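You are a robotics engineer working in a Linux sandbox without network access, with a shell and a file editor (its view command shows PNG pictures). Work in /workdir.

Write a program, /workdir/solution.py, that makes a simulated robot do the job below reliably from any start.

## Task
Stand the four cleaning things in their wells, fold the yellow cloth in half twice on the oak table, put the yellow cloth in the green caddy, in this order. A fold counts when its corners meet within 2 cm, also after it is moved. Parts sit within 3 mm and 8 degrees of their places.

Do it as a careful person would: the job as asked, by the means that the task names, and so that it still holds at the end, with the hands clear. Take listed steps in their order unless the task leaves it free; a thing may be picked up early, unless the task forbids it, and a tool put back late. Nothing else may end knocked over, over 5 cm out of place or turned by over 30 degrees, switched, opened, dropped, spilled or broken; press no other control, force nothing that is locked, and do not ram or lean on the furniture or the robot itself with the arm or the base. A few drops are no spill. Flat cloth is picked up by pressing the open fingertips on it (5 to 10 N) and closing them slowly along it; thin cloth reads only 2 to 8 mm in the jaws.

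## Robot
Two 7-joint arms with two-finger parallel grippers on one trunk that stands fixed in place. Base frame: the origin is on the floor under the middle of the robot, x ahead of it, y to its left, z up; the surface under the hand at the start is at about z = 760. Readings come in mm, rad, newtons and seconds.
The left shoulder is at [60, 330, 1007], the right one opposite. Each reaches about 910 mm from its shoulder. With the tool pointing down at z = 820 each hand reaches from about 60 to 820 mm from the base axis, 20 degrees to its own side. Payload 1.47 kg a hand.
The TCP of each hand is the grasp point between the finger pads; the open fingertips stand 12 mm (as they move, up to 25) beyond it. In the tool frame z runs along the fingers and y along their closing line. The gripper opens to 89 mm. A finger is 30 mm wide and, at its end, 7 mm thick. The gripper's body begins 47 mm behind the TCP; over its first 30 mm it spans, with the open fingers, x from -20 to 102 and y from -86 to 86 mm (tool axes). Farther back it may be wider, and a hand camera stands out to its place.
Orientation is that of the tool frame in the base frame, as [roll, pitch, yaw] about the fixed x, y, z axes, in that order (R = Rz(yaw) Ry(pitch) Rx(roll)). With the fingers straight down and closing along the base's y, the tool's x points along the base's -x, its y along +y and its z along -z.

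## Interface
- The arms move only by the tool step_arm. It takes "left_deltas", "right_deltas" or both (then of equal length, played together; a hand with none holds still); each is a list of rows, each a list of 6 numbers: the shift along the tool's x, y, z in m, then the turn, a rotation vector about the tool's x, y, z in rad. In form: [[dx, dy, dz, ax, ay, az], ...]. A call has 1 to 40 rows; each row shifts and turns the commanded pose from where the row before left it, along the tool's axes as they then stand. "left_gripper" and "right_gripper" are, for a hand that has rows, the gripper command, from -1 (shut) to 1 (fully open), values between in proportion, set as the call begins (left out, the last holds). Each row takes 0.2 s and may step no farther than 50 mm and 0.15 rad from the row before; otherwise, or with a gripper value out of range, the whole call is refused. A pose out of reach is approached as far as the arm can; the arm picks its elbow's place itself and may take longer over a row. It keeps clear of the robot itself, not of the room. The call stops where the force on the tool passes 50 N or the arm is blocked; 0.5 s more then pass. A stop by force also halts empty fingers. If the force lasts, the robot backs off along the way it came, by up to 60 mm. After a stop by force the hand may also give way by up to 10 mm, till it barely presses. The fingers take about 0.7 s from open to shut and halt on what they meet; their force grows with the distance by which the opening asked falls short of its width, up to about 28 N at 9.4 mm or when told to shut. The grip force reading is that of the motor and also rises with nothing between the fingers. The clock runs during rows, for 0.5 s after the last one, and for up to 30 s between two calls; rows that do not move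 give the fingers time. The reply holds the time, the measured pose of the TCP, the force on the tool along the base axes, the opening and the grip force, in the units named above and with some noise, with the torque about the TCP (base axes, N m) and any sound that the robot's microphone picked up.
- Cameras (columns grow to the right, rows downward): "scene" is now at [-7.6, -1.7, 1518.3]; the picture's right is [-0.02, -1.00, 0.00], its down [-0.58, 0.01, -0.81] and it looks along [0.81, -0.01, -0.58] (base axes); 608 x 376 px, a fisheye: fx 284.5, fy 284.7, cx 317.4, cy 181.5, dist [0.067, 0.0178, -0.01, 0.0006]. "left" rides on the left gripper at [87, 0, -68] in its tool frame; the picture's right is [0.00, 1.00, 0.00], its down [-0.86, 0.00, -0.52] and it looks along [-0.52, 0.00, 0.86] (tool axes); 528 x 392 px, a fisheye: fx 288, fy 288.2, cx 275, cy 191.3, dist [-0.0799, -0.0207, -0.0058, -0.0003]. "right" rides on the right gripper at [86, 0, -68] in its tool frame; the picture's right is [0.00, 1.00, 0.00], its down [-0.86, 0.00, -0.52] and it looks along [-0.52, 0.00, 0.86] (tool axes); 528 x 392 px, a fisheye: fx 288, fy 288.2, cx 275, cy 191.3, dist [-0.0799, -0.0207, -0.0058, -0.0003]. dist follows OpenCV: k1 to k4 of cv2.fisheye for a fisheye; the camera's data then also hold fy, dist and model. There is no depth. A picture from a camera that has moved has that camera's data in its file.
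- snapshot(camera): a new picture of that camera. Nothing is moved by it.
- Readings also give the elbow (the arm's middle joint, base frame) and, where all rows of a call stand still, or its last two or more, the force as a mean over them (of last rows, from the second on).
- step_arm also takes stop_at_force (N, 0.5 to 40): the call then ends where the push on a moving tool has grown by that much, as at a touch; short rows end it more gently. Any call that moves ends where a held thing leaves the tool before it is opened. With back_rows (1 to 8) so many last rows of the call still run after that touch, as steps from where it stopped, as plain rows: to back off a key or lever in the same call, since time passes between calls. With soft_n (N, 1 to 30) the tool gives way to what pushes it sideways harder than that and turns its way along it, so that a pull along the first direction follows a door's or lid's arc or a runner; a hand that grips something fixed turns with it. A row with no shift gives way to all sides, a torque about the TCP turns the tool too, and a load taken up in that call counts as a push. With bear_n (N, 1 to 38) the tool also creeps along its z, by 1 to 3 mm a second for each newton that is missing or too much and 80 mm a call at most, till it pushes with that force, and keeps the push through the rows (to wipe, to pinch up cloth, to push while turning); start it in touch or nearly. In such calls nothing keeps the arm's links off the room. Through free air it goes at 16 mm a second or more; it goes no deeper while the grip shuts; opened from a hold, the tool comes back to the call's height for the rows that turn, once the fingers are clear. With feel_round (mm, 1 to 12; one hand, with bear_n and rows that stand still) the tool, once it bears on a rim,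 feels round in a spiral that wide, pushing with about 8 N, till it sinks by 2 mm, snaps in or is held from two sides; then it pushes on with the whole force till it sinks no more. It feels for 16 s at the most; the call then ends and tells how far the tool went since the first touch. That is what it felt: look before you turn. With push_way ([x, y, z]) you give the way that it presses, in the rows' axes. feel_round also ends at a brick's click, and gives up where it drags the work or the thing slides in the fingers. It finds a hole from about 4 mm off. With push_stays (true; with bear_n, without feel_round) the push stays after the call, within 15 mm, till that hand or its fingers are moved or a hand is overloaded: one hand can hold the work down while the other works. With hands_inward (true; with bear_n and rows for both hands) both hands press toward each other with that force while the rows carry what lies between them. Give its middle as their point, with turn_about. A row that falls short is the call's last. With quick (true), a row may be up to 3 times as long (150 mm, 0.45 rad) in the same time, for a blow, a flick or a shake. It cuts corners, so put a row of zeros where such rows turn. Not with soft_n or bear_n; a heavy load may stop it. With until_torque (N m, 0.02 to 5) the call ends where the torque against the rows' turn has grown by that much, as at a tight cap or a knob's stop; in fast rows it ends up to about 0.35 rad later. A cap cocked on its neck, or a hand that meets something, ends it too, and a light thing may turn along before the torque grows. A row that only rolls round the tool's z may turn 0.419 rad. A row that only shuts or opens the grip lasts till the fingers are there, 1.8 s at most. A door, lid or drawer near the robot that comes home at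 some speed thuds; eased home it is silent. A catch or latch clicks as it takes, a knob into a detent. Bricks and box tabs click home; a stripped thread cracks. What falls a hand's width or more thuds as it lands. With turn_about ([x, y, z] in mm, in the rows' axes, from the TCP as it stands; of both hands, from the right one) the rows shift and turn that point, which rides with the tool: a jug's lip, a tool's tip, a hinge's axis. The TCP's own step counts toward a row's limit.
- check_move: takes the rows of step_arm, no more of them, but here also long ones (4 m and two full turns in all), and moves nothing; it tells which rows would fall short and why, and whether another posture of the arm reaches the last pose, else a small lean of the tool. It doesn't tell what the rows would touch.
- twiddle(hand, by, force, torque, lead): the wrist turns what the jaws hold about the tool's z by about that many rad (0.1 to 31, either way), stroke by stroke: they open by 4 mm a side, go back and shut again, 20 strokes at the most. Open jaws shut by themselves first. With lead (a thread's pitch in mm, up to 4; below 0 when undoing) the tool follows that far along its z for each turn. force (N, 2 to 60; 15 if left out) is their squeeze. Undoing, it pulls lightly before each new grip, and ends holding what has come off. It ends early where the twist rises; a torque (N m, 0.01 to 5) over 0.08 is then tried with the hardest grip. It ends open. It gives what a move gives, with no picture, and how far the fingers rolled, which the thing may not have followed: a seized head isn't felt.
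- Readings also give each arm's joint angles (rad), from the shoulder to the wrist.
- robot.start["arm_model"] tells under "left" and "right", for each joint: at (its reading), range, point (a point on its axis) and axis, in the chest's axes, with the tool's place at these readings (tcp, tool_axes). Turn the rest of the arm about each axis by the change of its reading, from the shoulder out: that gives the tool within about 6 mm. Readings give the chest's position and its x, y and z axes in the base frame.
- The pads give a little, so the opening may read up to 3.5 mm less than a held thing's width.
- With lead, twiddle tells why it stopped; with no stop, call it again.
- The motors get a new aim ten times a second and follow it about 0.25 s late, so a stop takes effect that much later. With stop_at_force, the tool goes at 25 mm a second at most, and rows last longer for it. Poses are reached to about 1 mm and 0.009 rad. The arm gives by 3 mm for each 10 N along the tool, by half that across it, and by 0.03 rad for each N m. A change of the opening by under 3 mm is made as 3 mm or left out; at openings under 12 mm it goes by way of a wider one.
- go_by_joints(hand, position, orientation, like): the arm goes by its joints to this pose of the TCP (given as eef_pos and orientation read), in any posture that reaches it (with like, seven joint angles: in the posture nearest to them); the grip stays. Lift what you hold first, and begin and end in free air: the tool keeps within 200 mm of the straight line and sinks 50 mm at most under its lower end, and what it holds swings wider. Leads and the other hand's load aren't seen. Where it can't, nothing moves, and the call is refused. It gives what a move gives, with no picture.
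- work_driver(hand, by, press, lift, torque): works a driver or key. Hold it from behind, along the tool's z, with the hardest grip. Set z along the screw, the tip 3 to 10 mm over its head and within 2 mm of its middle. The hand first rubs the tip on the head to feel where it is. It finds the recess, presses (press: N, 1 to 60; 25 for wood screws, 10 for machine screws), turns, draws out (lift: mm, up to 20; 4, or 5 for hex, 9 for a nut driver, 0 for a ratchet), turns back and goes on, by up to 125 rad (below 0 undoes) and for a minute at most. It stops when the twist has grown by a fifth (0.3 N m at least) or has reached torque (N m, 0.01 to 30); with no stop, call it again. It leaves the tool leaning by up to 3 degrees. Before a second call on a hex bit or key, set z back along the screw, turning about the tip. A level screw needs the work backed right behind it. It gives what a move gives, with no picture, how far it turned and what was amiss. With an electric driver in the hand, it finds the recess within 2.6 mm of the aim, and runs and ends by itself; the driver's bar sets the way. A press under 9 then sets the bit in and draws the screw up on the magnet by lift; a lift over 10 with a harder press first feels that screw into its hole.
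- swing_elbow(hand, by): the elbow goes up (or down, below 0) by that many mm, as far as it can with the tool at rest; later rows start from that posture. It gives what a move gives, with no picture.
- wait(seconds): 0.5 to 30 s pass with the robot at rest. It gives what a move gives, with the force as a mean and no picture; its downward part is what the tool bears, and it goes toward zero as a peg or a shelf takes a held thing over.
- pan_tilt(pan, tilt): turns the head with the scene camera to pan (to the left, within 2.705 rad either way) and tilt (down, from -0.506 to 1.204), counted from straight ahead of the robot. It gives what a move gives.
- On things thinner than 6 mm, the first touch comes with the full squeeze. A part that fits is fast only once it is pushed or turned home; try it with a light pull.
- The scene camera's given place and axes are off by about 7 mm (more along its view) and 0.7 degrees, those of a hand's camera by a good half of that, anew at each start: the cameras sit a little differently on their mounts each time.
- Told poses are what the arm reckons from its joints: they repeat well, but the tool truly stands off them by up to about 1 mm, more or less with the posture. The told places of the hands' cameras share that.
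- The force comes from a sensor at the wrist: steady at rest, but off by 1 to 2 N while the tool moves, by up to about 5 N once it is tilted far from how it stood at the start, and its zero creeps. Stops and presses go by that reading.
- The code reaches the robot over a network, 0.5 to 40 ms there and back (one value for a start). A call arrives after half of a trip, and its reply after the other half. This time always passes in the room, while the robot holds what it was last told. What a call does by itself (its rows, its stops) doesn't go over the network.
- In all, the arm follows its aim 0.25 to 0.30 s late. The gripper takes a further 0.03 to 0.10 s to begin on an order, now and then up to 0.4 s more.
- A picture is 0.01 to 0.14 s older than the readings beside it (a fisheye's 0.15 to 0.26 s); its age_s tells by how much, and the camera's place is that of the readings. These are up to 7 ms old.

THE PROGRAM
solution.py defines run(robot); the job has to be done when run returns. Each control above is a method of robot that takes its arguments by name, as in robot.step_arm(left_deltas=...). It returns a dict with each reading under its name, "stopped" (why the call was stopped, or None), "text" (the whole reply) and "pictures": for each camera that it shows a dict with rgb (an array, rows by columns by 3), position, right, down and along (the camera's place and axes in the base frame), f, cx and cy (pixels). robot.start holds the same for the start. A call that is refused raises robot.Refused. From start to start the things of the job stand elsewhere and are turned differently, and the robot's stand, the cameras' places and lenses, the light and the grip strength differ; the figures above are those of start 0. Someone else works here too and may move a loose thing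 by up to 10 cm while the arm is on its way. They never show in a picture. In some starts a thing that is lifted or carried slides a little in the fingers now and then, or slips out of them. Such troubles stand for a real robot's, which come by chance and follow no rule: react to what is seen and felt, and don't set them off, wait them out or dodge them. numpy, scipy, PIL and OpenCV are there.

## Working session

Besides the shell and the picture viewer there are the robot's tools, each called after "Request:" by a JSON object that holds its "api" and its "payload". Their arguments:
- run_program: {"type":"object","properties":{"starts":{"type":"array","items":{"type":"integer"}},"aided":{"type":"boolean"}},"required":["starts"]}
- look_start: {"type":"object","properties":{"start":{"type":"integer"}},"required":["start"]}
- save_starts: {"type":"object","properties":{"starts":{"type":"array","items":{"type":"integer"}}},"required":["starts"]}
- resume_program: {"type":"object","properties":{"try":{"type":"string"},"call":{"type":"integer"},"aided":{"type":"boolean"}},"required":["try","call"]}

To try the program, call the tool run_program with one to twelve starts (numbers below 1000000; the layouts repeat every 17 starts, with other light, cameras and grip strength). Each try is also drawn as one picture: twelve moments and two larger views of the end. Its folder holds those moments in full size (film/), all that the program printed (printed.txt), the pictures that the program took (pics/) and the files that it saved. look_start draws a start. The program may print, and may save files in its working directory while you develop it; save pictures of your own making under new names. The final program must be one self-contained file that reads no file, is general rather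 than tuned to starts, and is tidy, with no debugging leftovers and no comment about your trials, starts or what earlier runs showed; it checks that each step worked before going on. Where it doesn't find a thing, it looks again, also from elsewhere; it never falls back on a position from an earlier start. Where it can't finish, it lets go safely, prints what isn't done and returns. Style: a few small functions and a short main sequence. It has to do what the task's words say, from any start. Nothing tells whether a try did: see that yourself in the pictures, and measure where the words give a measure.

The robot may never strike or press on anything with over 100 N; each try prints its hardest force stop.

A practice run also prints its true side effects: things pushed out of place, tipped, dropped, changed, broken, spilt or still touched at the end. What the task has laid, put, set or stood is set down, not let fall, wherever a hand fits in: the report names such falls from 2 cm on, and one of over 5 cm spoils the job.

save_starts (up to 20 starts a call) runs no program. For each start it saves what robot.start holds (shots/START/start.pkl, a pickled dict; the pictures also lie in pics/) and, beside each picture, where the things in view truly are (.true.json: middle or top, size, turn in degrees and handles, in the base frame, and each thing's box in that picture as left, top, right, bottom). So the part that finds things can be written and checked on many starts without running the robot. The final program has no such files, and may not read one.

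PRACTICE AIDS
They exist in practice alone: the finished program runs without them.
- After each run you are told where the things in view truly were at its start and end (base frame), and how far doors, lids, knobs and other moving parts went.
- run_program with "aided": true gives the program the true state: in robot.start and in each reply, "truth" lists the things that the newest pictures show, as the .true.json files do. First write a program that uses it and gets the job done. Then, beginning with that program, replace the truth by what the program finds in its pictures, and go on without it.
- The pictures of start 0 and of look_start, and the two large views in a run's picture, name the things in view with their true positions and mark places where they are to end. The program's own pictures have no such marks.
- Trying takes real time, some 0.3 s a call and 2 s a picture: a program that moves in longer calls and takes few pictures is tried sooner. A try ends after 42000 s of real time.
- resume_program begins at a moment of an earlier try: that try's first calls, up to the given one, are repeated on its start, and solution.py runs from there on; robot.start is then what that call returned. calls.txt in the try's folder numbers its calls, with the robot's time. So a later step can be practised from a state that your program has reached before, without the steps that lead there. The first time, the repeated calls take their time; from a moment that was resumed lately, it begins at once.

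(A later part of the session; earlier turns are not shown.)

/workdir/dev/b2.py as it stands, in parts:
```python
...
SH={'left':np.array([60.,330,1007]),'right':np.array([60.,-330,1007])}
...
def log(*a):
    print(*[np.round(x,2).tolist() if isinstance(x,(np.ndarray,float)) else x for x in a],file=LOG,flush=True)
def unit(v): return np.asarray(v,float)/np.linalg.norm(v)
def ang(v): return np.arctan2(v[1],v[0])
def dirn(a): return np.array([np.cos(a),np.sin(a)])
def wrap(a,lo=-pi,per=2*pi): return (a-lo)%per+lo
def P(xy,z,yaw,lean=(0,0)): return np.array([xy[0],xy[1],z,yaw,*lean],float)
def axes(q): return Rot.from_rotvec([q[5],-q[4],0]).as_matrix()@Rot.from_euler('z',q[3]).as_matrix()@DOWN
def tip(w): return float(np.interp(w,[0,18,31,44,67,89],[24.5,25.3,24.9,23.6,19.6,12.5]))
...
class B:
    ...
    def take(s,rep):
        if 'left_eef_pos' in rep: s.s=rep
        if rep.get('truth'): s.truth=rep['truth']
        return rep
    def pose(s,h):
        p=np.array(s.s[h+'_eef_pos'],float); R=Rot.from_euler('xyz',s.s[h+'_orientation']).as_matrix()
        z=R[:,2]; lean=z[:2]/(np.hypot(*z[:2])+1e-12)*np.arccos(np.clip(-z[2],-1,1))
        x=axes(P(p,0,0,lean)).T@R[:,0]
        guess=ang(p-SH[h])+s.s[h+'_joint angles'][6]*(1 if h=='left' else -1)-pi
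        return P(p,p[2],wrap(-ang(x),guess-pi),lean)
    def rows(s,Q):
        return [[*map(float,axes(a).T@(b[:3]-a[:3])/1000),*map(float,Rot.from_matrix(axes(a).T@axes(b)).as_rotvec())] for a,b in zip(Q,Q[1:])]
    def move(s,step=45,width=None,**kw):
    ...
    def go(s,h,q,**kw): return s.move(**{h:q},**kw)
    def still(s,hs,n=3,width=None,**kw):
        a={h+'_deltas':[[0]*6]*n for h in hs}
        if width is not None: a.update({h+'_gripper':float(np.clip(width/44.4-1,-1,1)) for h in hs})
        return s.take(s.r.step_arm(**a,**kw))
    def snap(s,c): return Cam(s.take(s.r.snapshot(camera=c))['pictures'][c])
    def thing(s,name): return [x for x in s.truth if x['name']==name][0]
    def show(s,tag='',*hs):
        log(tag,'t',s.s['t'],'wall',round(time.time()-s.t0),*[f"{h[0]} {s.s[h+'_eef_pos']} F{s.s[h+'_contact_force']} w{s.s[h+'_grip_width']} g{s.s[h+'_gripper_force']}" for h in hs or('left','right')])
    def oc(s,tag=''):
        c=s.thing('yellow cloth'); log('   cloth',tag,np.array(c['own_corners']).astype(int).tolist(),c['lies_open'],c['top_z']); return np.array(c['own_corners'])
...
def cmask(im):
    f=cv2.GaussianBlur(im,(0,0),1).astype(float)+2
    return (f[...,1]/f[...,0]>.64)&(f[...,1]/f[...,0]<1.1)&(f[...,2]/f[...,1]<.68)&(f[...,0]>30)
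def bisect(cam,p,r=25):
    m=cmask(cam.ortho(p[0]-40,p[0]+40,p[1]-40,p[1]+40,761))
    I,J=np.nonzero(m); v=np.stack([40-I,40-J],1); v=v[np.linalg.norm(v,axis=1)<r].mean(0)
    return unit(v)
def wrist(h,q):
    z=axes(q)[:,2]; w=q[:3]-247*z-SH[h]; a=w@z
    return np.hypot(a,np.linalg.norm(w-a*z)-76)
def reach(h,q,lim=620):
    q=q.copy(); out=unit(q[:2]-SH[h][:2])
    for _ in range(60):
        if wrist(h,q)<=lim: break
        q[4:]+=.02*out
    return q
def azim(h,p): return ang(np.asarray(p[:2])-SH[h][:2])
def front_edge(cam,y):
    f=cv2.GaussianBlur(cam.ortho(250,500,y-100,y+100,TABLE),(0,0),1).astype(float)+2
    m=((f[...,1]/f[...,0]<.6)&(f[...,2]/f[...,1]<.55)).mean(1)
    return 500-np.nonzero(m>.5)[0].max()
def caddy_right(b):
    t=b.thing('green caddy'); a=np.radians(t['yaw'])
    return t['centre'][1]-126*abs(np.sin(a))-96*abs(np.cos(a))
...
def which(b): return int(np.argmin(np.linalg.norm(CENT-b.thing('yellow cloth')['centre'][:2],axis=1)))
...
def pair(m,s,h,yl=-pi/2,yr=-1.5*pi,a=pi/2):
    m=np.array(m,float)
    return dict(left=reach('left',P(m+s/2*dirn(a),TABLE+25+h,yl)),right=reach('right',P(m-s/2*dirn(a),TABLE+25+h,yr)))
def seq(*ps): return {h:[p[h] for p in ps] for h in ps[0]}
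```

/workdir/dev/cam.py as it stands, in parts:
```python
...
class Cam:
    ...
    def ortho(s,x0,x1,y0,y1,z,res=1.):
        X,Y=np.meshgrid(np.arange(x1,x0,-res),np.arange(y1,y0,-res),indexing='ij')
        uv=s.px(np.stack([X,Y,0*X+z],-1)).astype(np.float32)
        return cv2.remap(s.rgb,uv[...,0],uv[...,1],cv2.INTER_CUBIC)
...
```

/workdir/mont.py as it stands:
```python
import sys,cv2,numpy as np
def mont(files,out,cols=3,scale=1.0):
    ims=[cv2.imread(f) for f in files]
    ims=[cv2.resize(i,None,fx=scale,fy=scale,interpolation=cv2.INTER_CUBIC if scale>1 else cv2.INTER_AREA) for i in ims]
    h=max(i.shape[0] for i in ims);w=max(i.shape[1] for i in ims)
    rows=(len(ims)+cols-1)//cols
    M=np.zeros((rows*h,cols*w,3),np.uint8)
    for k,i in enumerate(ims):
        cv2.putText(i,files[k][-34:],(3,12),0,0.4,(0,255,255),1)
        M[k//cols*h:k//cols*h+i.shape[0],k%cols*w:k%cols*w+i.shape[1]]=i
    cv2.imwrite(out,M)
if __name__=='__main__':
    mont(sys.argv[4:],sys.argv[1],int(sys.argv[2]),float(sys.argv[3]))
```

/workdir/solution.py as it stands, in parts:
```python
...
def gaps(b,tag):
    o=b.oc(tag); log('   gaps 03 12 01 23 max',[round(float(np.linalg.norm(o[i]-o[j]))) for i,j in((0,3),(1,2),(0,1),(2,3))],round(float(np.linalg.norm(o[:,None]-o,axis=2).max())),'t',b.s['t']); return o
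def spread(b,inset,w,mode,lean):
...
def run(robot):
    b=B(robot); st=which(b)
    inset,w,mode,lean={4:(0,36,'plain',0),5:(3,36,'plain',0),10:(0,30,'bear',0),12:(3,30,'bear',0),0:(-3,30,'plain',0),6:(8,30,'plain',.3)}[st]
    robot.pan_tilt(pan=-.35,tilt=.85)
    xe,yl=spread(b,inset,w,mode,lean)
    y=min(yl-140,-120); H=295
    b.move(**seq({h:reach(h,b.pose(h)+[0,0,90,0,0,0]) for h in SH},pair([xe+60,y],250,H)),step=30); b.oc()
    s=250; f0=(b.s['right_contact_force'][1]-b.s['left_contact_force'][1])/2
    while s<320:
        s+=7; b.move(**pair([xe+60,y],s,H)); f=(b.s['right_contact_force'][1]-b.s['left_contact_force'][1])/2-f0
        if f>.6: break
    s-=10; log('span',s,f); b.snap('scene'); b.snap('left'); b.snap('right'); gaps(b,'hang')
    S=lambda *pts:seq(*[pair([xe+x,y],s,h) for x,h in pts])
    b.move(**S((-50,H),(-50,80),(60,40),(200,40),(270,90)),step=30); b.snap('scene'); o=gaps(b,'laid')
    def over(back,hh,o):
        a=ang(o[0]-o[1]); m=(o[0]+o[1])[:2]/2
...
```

View /workdir/v/a.png

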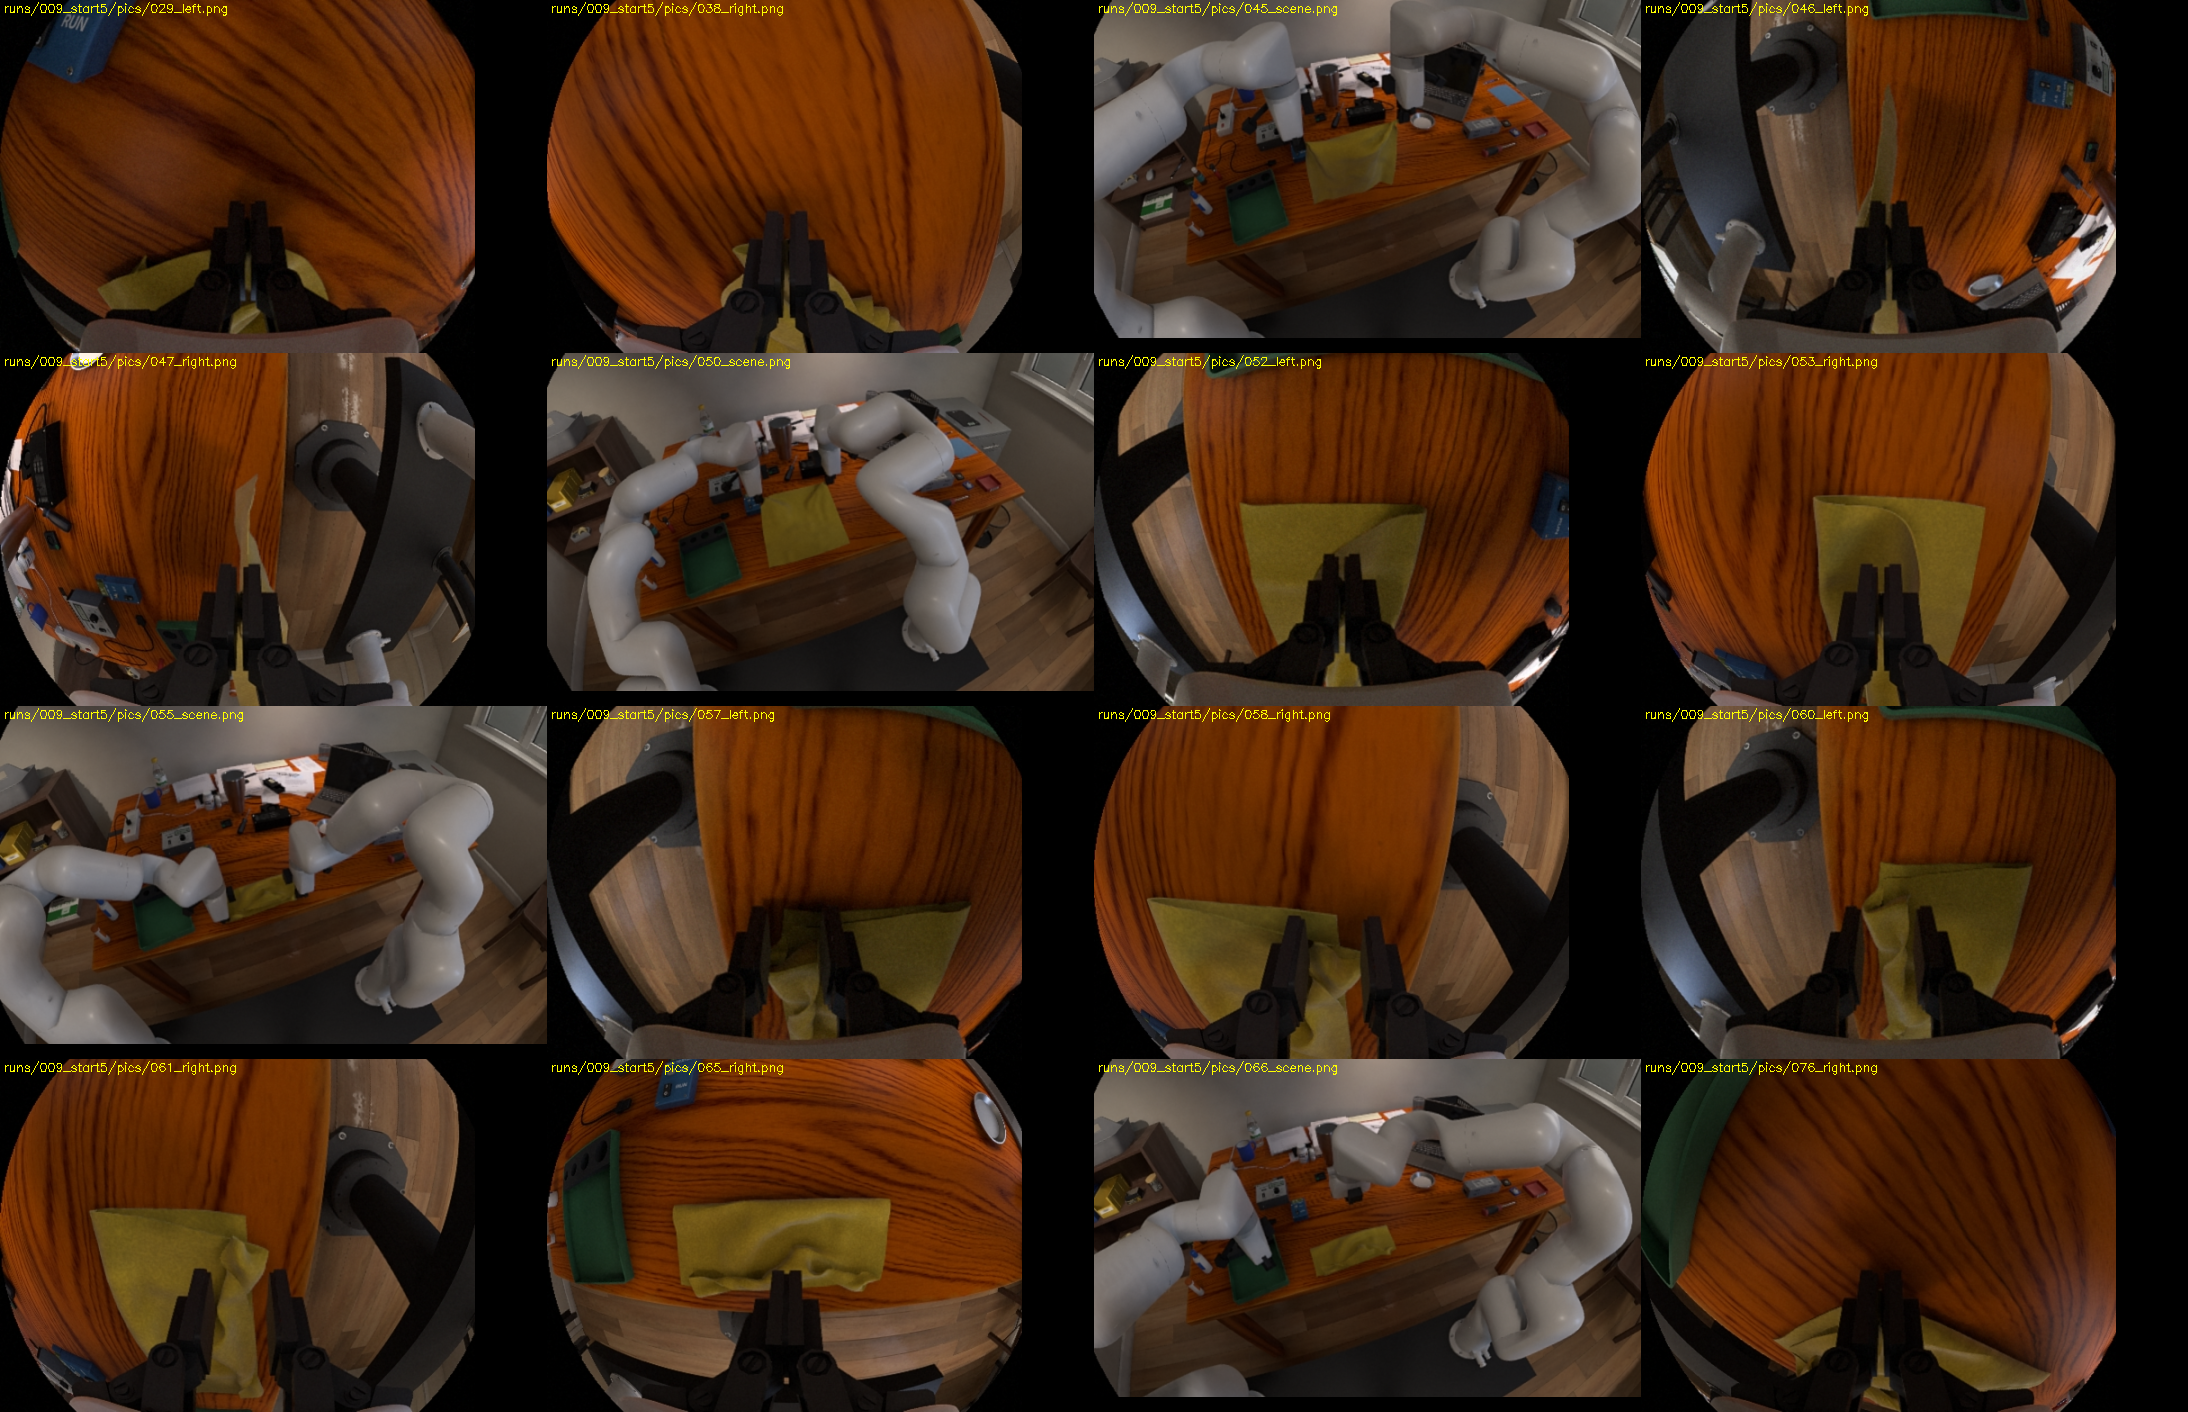

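```bash
cd /workdir
cat > dev/wrap.py <<'E'
_run=run
def run(robot):
    import traceback
    try: _run(robot)
    except Exception: log(traceback.format_exc()[-600:])
E
cat > dev/e8.py <<'E'
def run(robot):
    b=B(robot); robot.pan_tilt(pan=-.35,tilt=.8)
    for y in(-100,-320):
      b.move(right=P([620,y],900,-pi),left=P([400,y+150],930,b.pose('left')[3]))
      for yl in(-2*pi,-pi):
        b.go('left',P([400,y+150],930,yl))
        for ll in(0,.2,.4):
          for lr in(0,.2,.4):
            b.go('right',P([600,y],900,-pi,(-lr,0)))
            q0=b.pose('left'); res=None
            for s in(160,145,130,115,100,85):
                q=P([600-s,y],900,yl,(ll,0)); Q=[q0,P([410,y],900,yl,(ll,0)),q]
                r=robot.check_move(left_deltas=b.rows(Q))
                if 'left hand would fall short' in r: why=r['text']; break
                res=s
            log(y,round(yl,1),'lean l,r',ll,lr,'min sep',res,why[:230] if lr==0 and ll==0 else why[60:130])
        b.go('right',P([600,y],900,-pi,(-.2,0))); b.go('left',P([470,y],900,yl,(.2,0))); b.show(); b.snap('scene'); b.go('left',P([400,y+150],930,yl))
E
cat dev/b2.py dev/cam.py dev/e8.py dev/wrap.py > solution.py
```

```text
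(no output)
```

Request:
{"api": "run_program", "payload": {"starts": [12]}}

```text
start 12: the program ran to its end; ended at 65 s after 95 calls; force stops 0; side effects: none; picture: runs/010_start12/film.png
truly, at the start (base frame, mm): green caddy middle [568.0, -21.0, 773.0], turned -81.0 degrees; screen spray middle [751.0, 321.0, 818.0], turned 107.0 degrees; alcohol bottle middle [546.0, 352.0, 805.0], turned 34.0 degrees; swab tube middle [536.0, 206.0, 804.0], turned 127.0 degrees; lens brush middle [669.0, 215.0, 805.0], turned -100.0 degrees; yellow cloth middle [608.0, -329.0, 776.0], its own corners [[602.0, -260.0, 770.0], [571.0, -327.0, 761.0], [608.0, -451.0, 764.0], [700.0, -263.0, 761.0]], 27% lying open; green caddy top [573.0, -50.0, 764.0], turned -81.0 degrees; fan tester switch middle [755.0, -42.0, 788.0], turned to -9.0 degrees (shut -9.0, open 9.0)
truly, at the end (base frame, mm): green caddy middle [568.0, -21.0, 773.0], turned -81.0 degrees; screen spray middle [751.0, 321.0, 818.0], turned 107.0 degrees; alcohol bottle middle [546.0, 352.0, 805.0], turned 34.0 degrees; swab tube middle [536.0, 206.0, 804.0], turned 127.0 degrees; lens brush middle [669.0, 215.0, 805.0], turned -100.0 degrees; yellow cloth middle [608.0, -329.0, 776.0], its own corners [[602.0, -260.0, 770.0], [571.0, -327.0, 761.0], [608.0, -451.0, 764.0], [700.0, -263.0, 761.0]], 27% lying open; green caddy top [573.0, -50.0, 764.0], turned -81.0 degrees; base cover middle [891.0, -369.0, 800.0], turned -94.0 degrees; power brick middle [891.0, -375.0, 780.0], turned -94.0 degrees; parts dish middle [765.0, -590.0, 770.0], turned -90.0 degrees; cross screwdriver middle [953.0, -261.0, 773.0], turned -29.0 degrees; fan tester middle [790.0, -50.0,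 776.0], turned -90.0 degrees; large blower middle [979.0, -393.0, 773.0], turned -93.0 degrees; mains connector middle [765.0, 73.0, 767.0], turned 0.0 degrees; current dial middle [877.0, 23.0, 825.0], turned to -0.0 degrees (shut 0.0, open 240.0)
truly, parts that move: fan tester switch turns from -9 (shut) to 9 (open) degrees: -9 at the start, -9 to -9 on the way, -9 at the end; current dial turns from 0 (shut) to 240 (open) degrees: -0 at the start, -0 to -0 on the way, -0 at the end; load switch turns from -9 (shut) to 9 (open) degrees: -9 at the start, -9 to -9 on the way, -9 at the end; quiet fan rotor turns from 0 (shut) to 360 (open) degrees: 0 at the start, 0 to 0 on the way, 0 at the end; blower rotor turns from 0 (shut) to 360 (open) degrees: 0 at the start, 0 to 0 on the way, 0 at the end
```

```bash
cd /workdir; cat runs/010_start12/log.txt | cut -c1-270; python mont.py v/a.png 2 1 $(ls runs/010_start12/pics/*scene.png | tail -4)
```

```text
-100 -6.3 lean l,r 0 0 min sep None left hand would fall short: row 1, 2 (row 1: the arm would meet the other arm; short by 74.0 mm and 0.0 rad; no clear posture reaches the last pose from here; it does with the tool turned by [-0.262, 0.0, 0.0] rad about the base a
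-100 -6.3 lean l,r 0 0.2 min sep None eet the other arm; short by 76.0 mm and 0.0 rad; no clear posture reac
-100 -6.3 lean l,r 0 0.4 min sep None eet the other arm; short by 60.0 mm and 0.0 rad; no clear posture reac
-100 -6.3 lean l,r 0.2 0 min sep None eet the other arm; short by 79.0 mm and 0.105 rad; no clear posture re
-100 -6.3 lean l,r 0.2 0.2 min sep None eet the other arm; short by 77.0 mm and 0.105 rad; no clear posture re
-100 -6.3 lean l,r 0.2 0.4 min sep None eet the other arm; short by 62.0 mm and 0.087 rad; no clear posture re
-100 -6.3 lean l,r 0.4 0 min sep None eet the other arm; short by 73.0 mm and 0.192 rad; no clear posture re
-100 -6.3 lean l,r 0.4 0.2 min sep None eet the other arm; short by 72.0 mm and 0.192 rad; no clear posture re
-100 -6.3 lean l,r 0.4 0.4 min sep None eet the other arm; short by 57.0 mm and 0.157 rad; no clear posture re
SHORT left [-33.3, 72.7, 14.2, 0.0, -0.1, 0.0] 
 t 18.4 wall 41 l [436.7, -27.3, 914.2] F[0.2, 0.0, 0.0] w88.8 g0.0 r [600.4, -100.4, 899.7] F[0.2, 0.0, 0.1] w88.8 g0.0
-100 -3.1 lean l,r 0 0 min sep None left hand would fall short: row 1, 2 (row 1: the arm would meet the other arm; short by 74.0 mm and 0.0 rad; no clear posture reaches the last pose from here; it does with the tool turned by [-0.262, 0.0, 0.0] rad about the base a
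-100 -3.1 lean l,r 0 0.2 min sep None eet the other arm; short by 74.0 mm and 0.0 rad; no clear posture reac
-100 -3.1 lean l,r 0 0.4 min sep None eet the other arm; short by 59.0 mm and 0.0 rad; no clear posture reac
-100 -3.1 lean l,r 0.2 0 min sep None eet the other arm; short by 77.0 mm and 0.105 rad; no clear posture re
-100 -3.1 lean l,r 0.2 0.2 min sep None eet the other arm; short by 77.0 mm and 0.105 rad; no clear posture re
-100 -3.1 lean l,r 0.2 0.4 min sep None eet the other arm; short by 62.0 mm and 0.087 rad; no clear posture re
-100 -3.1 lean l,r 0.4 0 min sep None eet the other arm; short by 72.0 mm and 0.192 rad; no clear posture re
-100 -3.1 lean l,r 0.4 0.2 min sep None eet the other arm; short by 71.0 mm and 0.192 rad; no clear posture re
-100 -3.1 lean l,r 0.4 0.4 min sep None eet the other arm; short by 54.0 mm and 0.14 rad; no clear posture rea
SHORT left [-33.8, 71.9, 14.2, -0.0, -0.1, 0.0] 
 t 36.0 wall 81 l [436.2, -28.1, 914.2] F[0.5, 0.2, -0.2] w88.8 g0.1 r [600.0, -100.6, 899.9] F[0.0, -0.3, -0.1] w88.8 g0.1
SHORT left [1.1, 50.4, -0.6, 0.0, 0.0, -0.0] 
SHORT right [-4.3, 43.1, 0.1, 0.0, -0.04, 0.0] 
SHORT left [1.2, 47.2, -0.6, 3.01, 0.0, -0.0] 
-320 -6.3 lean l,r 0 0 min sep None left hand would fall short: row 1, 2 (row 1: the arm would meet the other arm; short by 159.0 mm and 2.391 rad; no clear posture reaches the last pose from here; it does with the tool turned by [-0.524, 0.0, 0.0] rad about the bas
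-320 -6.3 lean l,r 0 0.2 min sep None eet the other arm; short by 180.0 mm and 2.723 rad; no clear posture r
-320 -6.3 lean l,r 0 0.4 min sep None eet the other arm; short by 194.0 mm and 2.915 rad; no clear posture r
-320 -6.3 lean l,r 0.2 0 min sep None eet the other arm; short by 171.0 mm and 2.566 rad; no clear posture r
-320 -6.3 lean l,r 0.2 0.2 min sep None eet the other arm; short by 186.0 mm and 2.81 rad; no clear posture re
-320 -6.3 lean l,r 0.2 0.4 min sep None eet the other arm; short by 196.0 mm and 2.95 rad; no clear posture re
-320 -6.3 lean l,r 0.4 0 min sep None eet the other arm; short by 177.0 mm and 2.67 rad; another posture of 
-320 -6.3 lean l,r 0.4 0.2 min sep None eet the other arm; short by 189.0 mm and 2.845 rad; another posture of
-320 -6.3 lean l,r 0.4 0.4 min sep None eet the other arm; short by 196.0 mm and 2.95 rad; no clear posture re
SHORT left [-61.7, 175.5, 25.6, 2.68, -0.18, -0.0] 
 t 52.1 wall 135 l [408.3, -144.5, 925.6] F[-0.4, 0.4, -0.7] w88.8 g0.0 r [600.1, -320.8, 899.9] F[-0.1, -0.3, -0.4] w88.8 g0.1
SHORT left [8.1, 25.6, -4.1, 2.68, 0.02, -0.0] 
SHORT left [8.1, 25.6, -4.1, -0.46, 0.02, -0.0] 
-320 -3.1 lean l,r 0 0 min sep None left hand would fall short: row 1, 2 (row 1: the arm would meet the other arm; short by 155.0 mm and 0.401 rad; no clear posture reaches the last pose from here; it does with the tool turned by [-0.367, -0.367, 0.0] rad about the 
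-320 -3.1 lean l,r 0 0.2 min sep None eet the other arm; short by 176.0 mm and 0.454 rad; no clear posture r
-320 -3.1 lean l,r 0 0.4 min sep None eet the other arm; short by 176.0 mm and 0.454 rad; no clear posture r
-320 -3.1 lean l,r 0.2 0 min sep None eet the other arm; short by 133.0 mm and 0.367 rad; no clear posture r
-320 -3.1 lean l,r 0.2 0.2 min sep None eet the other arm; short by 165.0 mm and 0.454 rad; no clear posture r
-320 -3.1 lean l,r 0.2 0.4 min sep None eet the other arm; short by 176.0 mm and 0.489 rad; no clear posture r
-320 -3.1 lean l,r 0.4 0 min sep None eet the other arm; short by 135.0 mm and 0.454 rad; another posture of
-320 -3.1 lean l,r 0.4 0.2 min sep None eet the other arm; short by 164.0 mm and 0.559 rad; another posture of
-320 -3.1 lean l,r 0.4 0.4 min sep None eet the other arm; short by 178.0 mm and 0.611 rad; no clear posture r
SHORT left [-56.4, 161.4, 24.3, -0.43, -0.17, 0.0] 
 t 64.4 wall 170 l [413.6, -158.6, 924.3] F[0.0, 0.0, -0.4] w88.8 g0.1 r [600.7, -320.2, 899.0] F[0.1, 0.0, -0.2] w88.8 g0.1
SHORT left [12.8, 11.2, -5.9, -0.42, 0.04, 0.0] 
```

View /workdir/v/a.png

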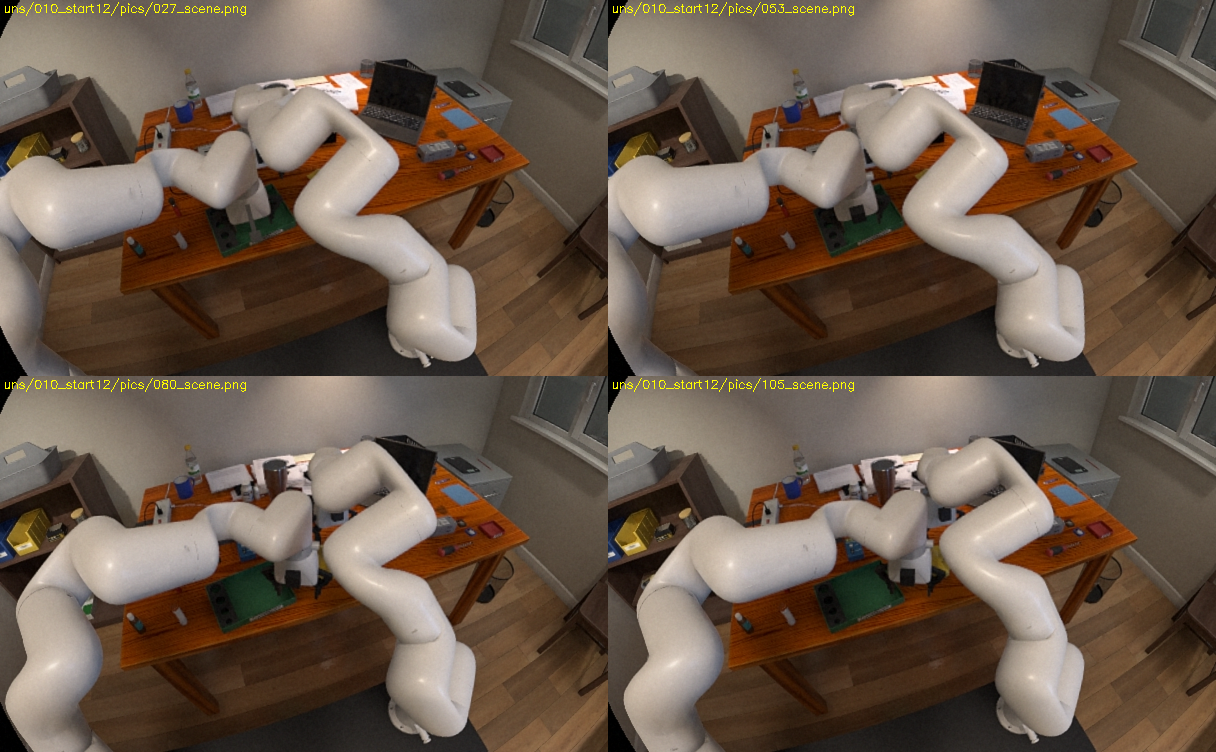

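```bash
cd /workdir
cat > dev/e9.py <<'E'
def pinch2(b,h,q,w,f=7):
    a=np.hypot(*q[4:]); up=tip(w)*np.cos(a)+15*np.sin(a)
    b.go(h,P(q,TABLE+up+12,q[3],q[4:]),width=w)
    b.go(h,P(q,TABLE+up-8,q[3],q[4:]),stop_at_force=2,step=4)
    b.still([h],2,bear_n=f); b.still([h],2,bear_n=f,width=0)
    b.take(b.r.step_arm(**{h+'_deltas':[[*map(float,axes(q).T@[0,0,.012]),0,0,0]]})); b.show(' held',h)
def top(b,c):
    y=b.pose('right')[3]; yaw=-.15 if y>-pi/2 else -pi
    b.go('right',reach('right',P(c,1000,yaw,-.4*dirn(yaw))),width=0); return b.snap('right')
def gaps(b,tag):
    o=b.oc(tag); log('   gaps 03 12 01 23 max',[round(float(np.linalg.norm(o[i]-o[j]))) for i,j in((0,3),(1,2),(0,1),(2,3))],round(float(np.linalg.norm(o[:,None]-o,axis=2).max())),'t',b.s['t']); return o
def edge(cam,p,d,r=60):
    s=np.arange(-r,r,.5); m=cmask(cam.ortho(p[0]-r,p[0]+r,p[1]-r,p[1]+r,762))
    v=np.clip((r-s[:,None]*d).astype(int),0,2*r-1); k=m[v[:,0],v[:,1]]
    return p+d*s[np.nonzero(k)[0].max()]
YL=YR=-1.5*pi
def spread(b,inset,w):
    c=np.array(b.thing('yellow cloth')['centre']); yl=caddy_right(b)-35
    b.move(right=P(c,1000,-.1,(-.4,0)),left=P([400,200],1050,YL),width=0)
    cam=b.snap('right'); oc=b.oc(); xe=front_edge(cam,c[1]); log('xe',xe,'yl',yl)
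    if np.linalg.norm(oc[3][:2]-SH['left'][:2])>706:
        d=bisect(cam,oc[3]); yaw=wrap(ang(d),-2*pi); p=oc[3][:2]+inset*d
        b.go('right',reach('right',P(p,860,yaw),640),width=w); pinch2(b,'right',P(p,0,yaw),w)
        gy=min(c[1]+160,yl-20); goal=np.array([min(p[0],60+np.sqrt(680**2-(330-gy)**2)),gy]); y2=-pi/2; log('goal',goal)
        b.go('right',[P(p,850,yaw),P(goal-[0,30],840,y2),P(goal,790,y2)],step=25)
        b.still(['right'],1,width=30); b.go('right',P(goal,880,y2))
        cam=top(b,c+[0,40,0]); oc=b.oc()
    Q={}
    for h,k in(('left',3),('right',2)):
        d=bisect(cam,oc[k]); p=oc[k][:2]+inset*d
        yaw=wrap(ang(d)+pi,-2.5*pi) if h=='left' else max(wrap(ang(d),-2.5*pi),azim(h,p)-2*pi+.15)
        Q[h]=P(p,860,yaw); log(h,'d',d,Q[h])
    b.go('right',Q['right'],width=w); b.go('left',reach('left',Q['left'],645),width=w)
    for h in Q: pinch2(b,h,Q[h],w)
    y=min(yl-147,-120); H=290
    two=lambda x,s,h: pair([xe+x,y],s,h,YL,YR)
    b.move(**seq({h:reach(h,b.pose(h)+[0,0,90,0,0,0]) for h in SH},two(60,228,H)),step=30)
    s=228; f0=(b.s['right_contact_force'][1]-b.s['left_contact_force'][1])/2
    while s<320:
        s+=8; b.move(**two(60,s,H)); f=(b.s['right_contact_force'][1]-b.s['left_contact_force'][1])/2-f0
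        if f>.6: break
    s-=10; log('span',s,f); gaps(b,'hang')
    b.move(**seq(*[two(x,s,h) for x,h in((-50,H),(-50,80),(60,35),(200,25),(268,6))]),step=35)
    b.still(SH,1,width=30); b.move(**{h:reach(h,b.pose(h)+[0,0,70,0,0,0]) for h in SH},step=25)
    return xe,y
def run(robot):
    b=B(robot); st=which(b)
    robot.pan_tilt(pan=-.35,tilt=.85)
    xe,y=spread(b,12,36)
    b.go('left',P([400,y+330],950,YL)); cam=top(b,[xe+170,y]); b.snap('scene'); o=gaps(b,'FLAT')
    u=unit((o[1]-o[0])[:2]); v=np.array([-u[1],u[0]]); L=np.linalg.norm(o[1]-o[0]); a=ang(-u); w=40
    pl=edge(cam,o[0][:2]+L/2*v,-u)+8*u; pr=edge(cam,o[1][:2]+L/2*v,u)-8*u; log('mid',pl,pr)
    ql=P(pl,850,a-2*pi); qr=P(pr,850,a-2*pi)
    for _ in range(30):
        if wrist('left',ql)>635: ql[4:]+=.02*u
    b.move(left=ql,right=qr,width=w); pinch2(b,'left',ql,w); pinch2(b,'right',qr,w); b.snap('left'); b.snap('right'); gaps(b,'pinched')
    s=np.linalg.norm(pl-pr)+2; m=(pl+pr)/2
    two=lambda x,h: pair([xe+x,y],s,h,YL,YR)
    b.move(**seq(pair(m,s,170,YL,YR)),step=25); b.snap('scene'); b.snap('right'); gaps(b,'hang1')
    way={4:'edge',5:'toward',10:'away',12:'toward',0:'edge',6:'away'}[st]
    path={'edge':((-30,170),(-30,60),(60,30),(165,6)),'away':((0,170),(25,125),(90,55),(165,6)),'toward':((200,170),(175,125),(110,55),(35,6))}[way]
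    b.move(**seq(*[two(*p) for p in path]),step=25); gaps(b,'laid '+way)
    b.still(SH,1,width=30); b.move(**{h:reach(h,b.pose(h)+[0,0,70,0,0,0]) for h in SH},step=25)
    b.go('left',P([400,y+330],950,YL)); cam=top(b,[xe+130,y]); b.snap('scene'); o=gaps(b,'FOLD1')
    # one-hand second fold
    e0=(o[0]+o[3])[:2]/2; e1=(o[1]+o[2])[:2]/2; u=unit(e1-e0); v=np.array([-u[1],u[0]])*(-1 if way=='toward' else 1)
    p=(e0+e1)/2+v*{4:70,5:55,10:70,12:10,0:10,6:55}[st]; w={4:50,5:80,10:80,12:40,0:40,6:50}[st]
    yaw=ang(u)-pi/2
    b.go('right',P(p,860,yaw),width=w); pinch2(b,'right',P(p,0,yaw),w); b.snap('right'); gaps(b,'pinched2')
    b.go('right',P(p,785+60,yaw),step=20); b.snap('scene'); gaps(b,'lift60')
    b.go('right',P(p,785+170,yaw),step=25); b.snap('scene'); gaps(b,'hang2')
    b.go('right',[P(p+[0,k],785+h,yaw) for k,h in((80,170),(55,120),(-10,50),(-80,8))],step=25); gaps(b,'laid2')
    b.still(['right'],1,width=35); b.go('right',b.pose('right')+[0,0,70,0,0,0]); top(b,p+[40,0]); b.snap('scene'); gaps(b,'FOLD2')
E
cat dev/b2.py dev/cam.py dev/e9.py dev/wrap.py > solution.py
```

```text
(no output)
```

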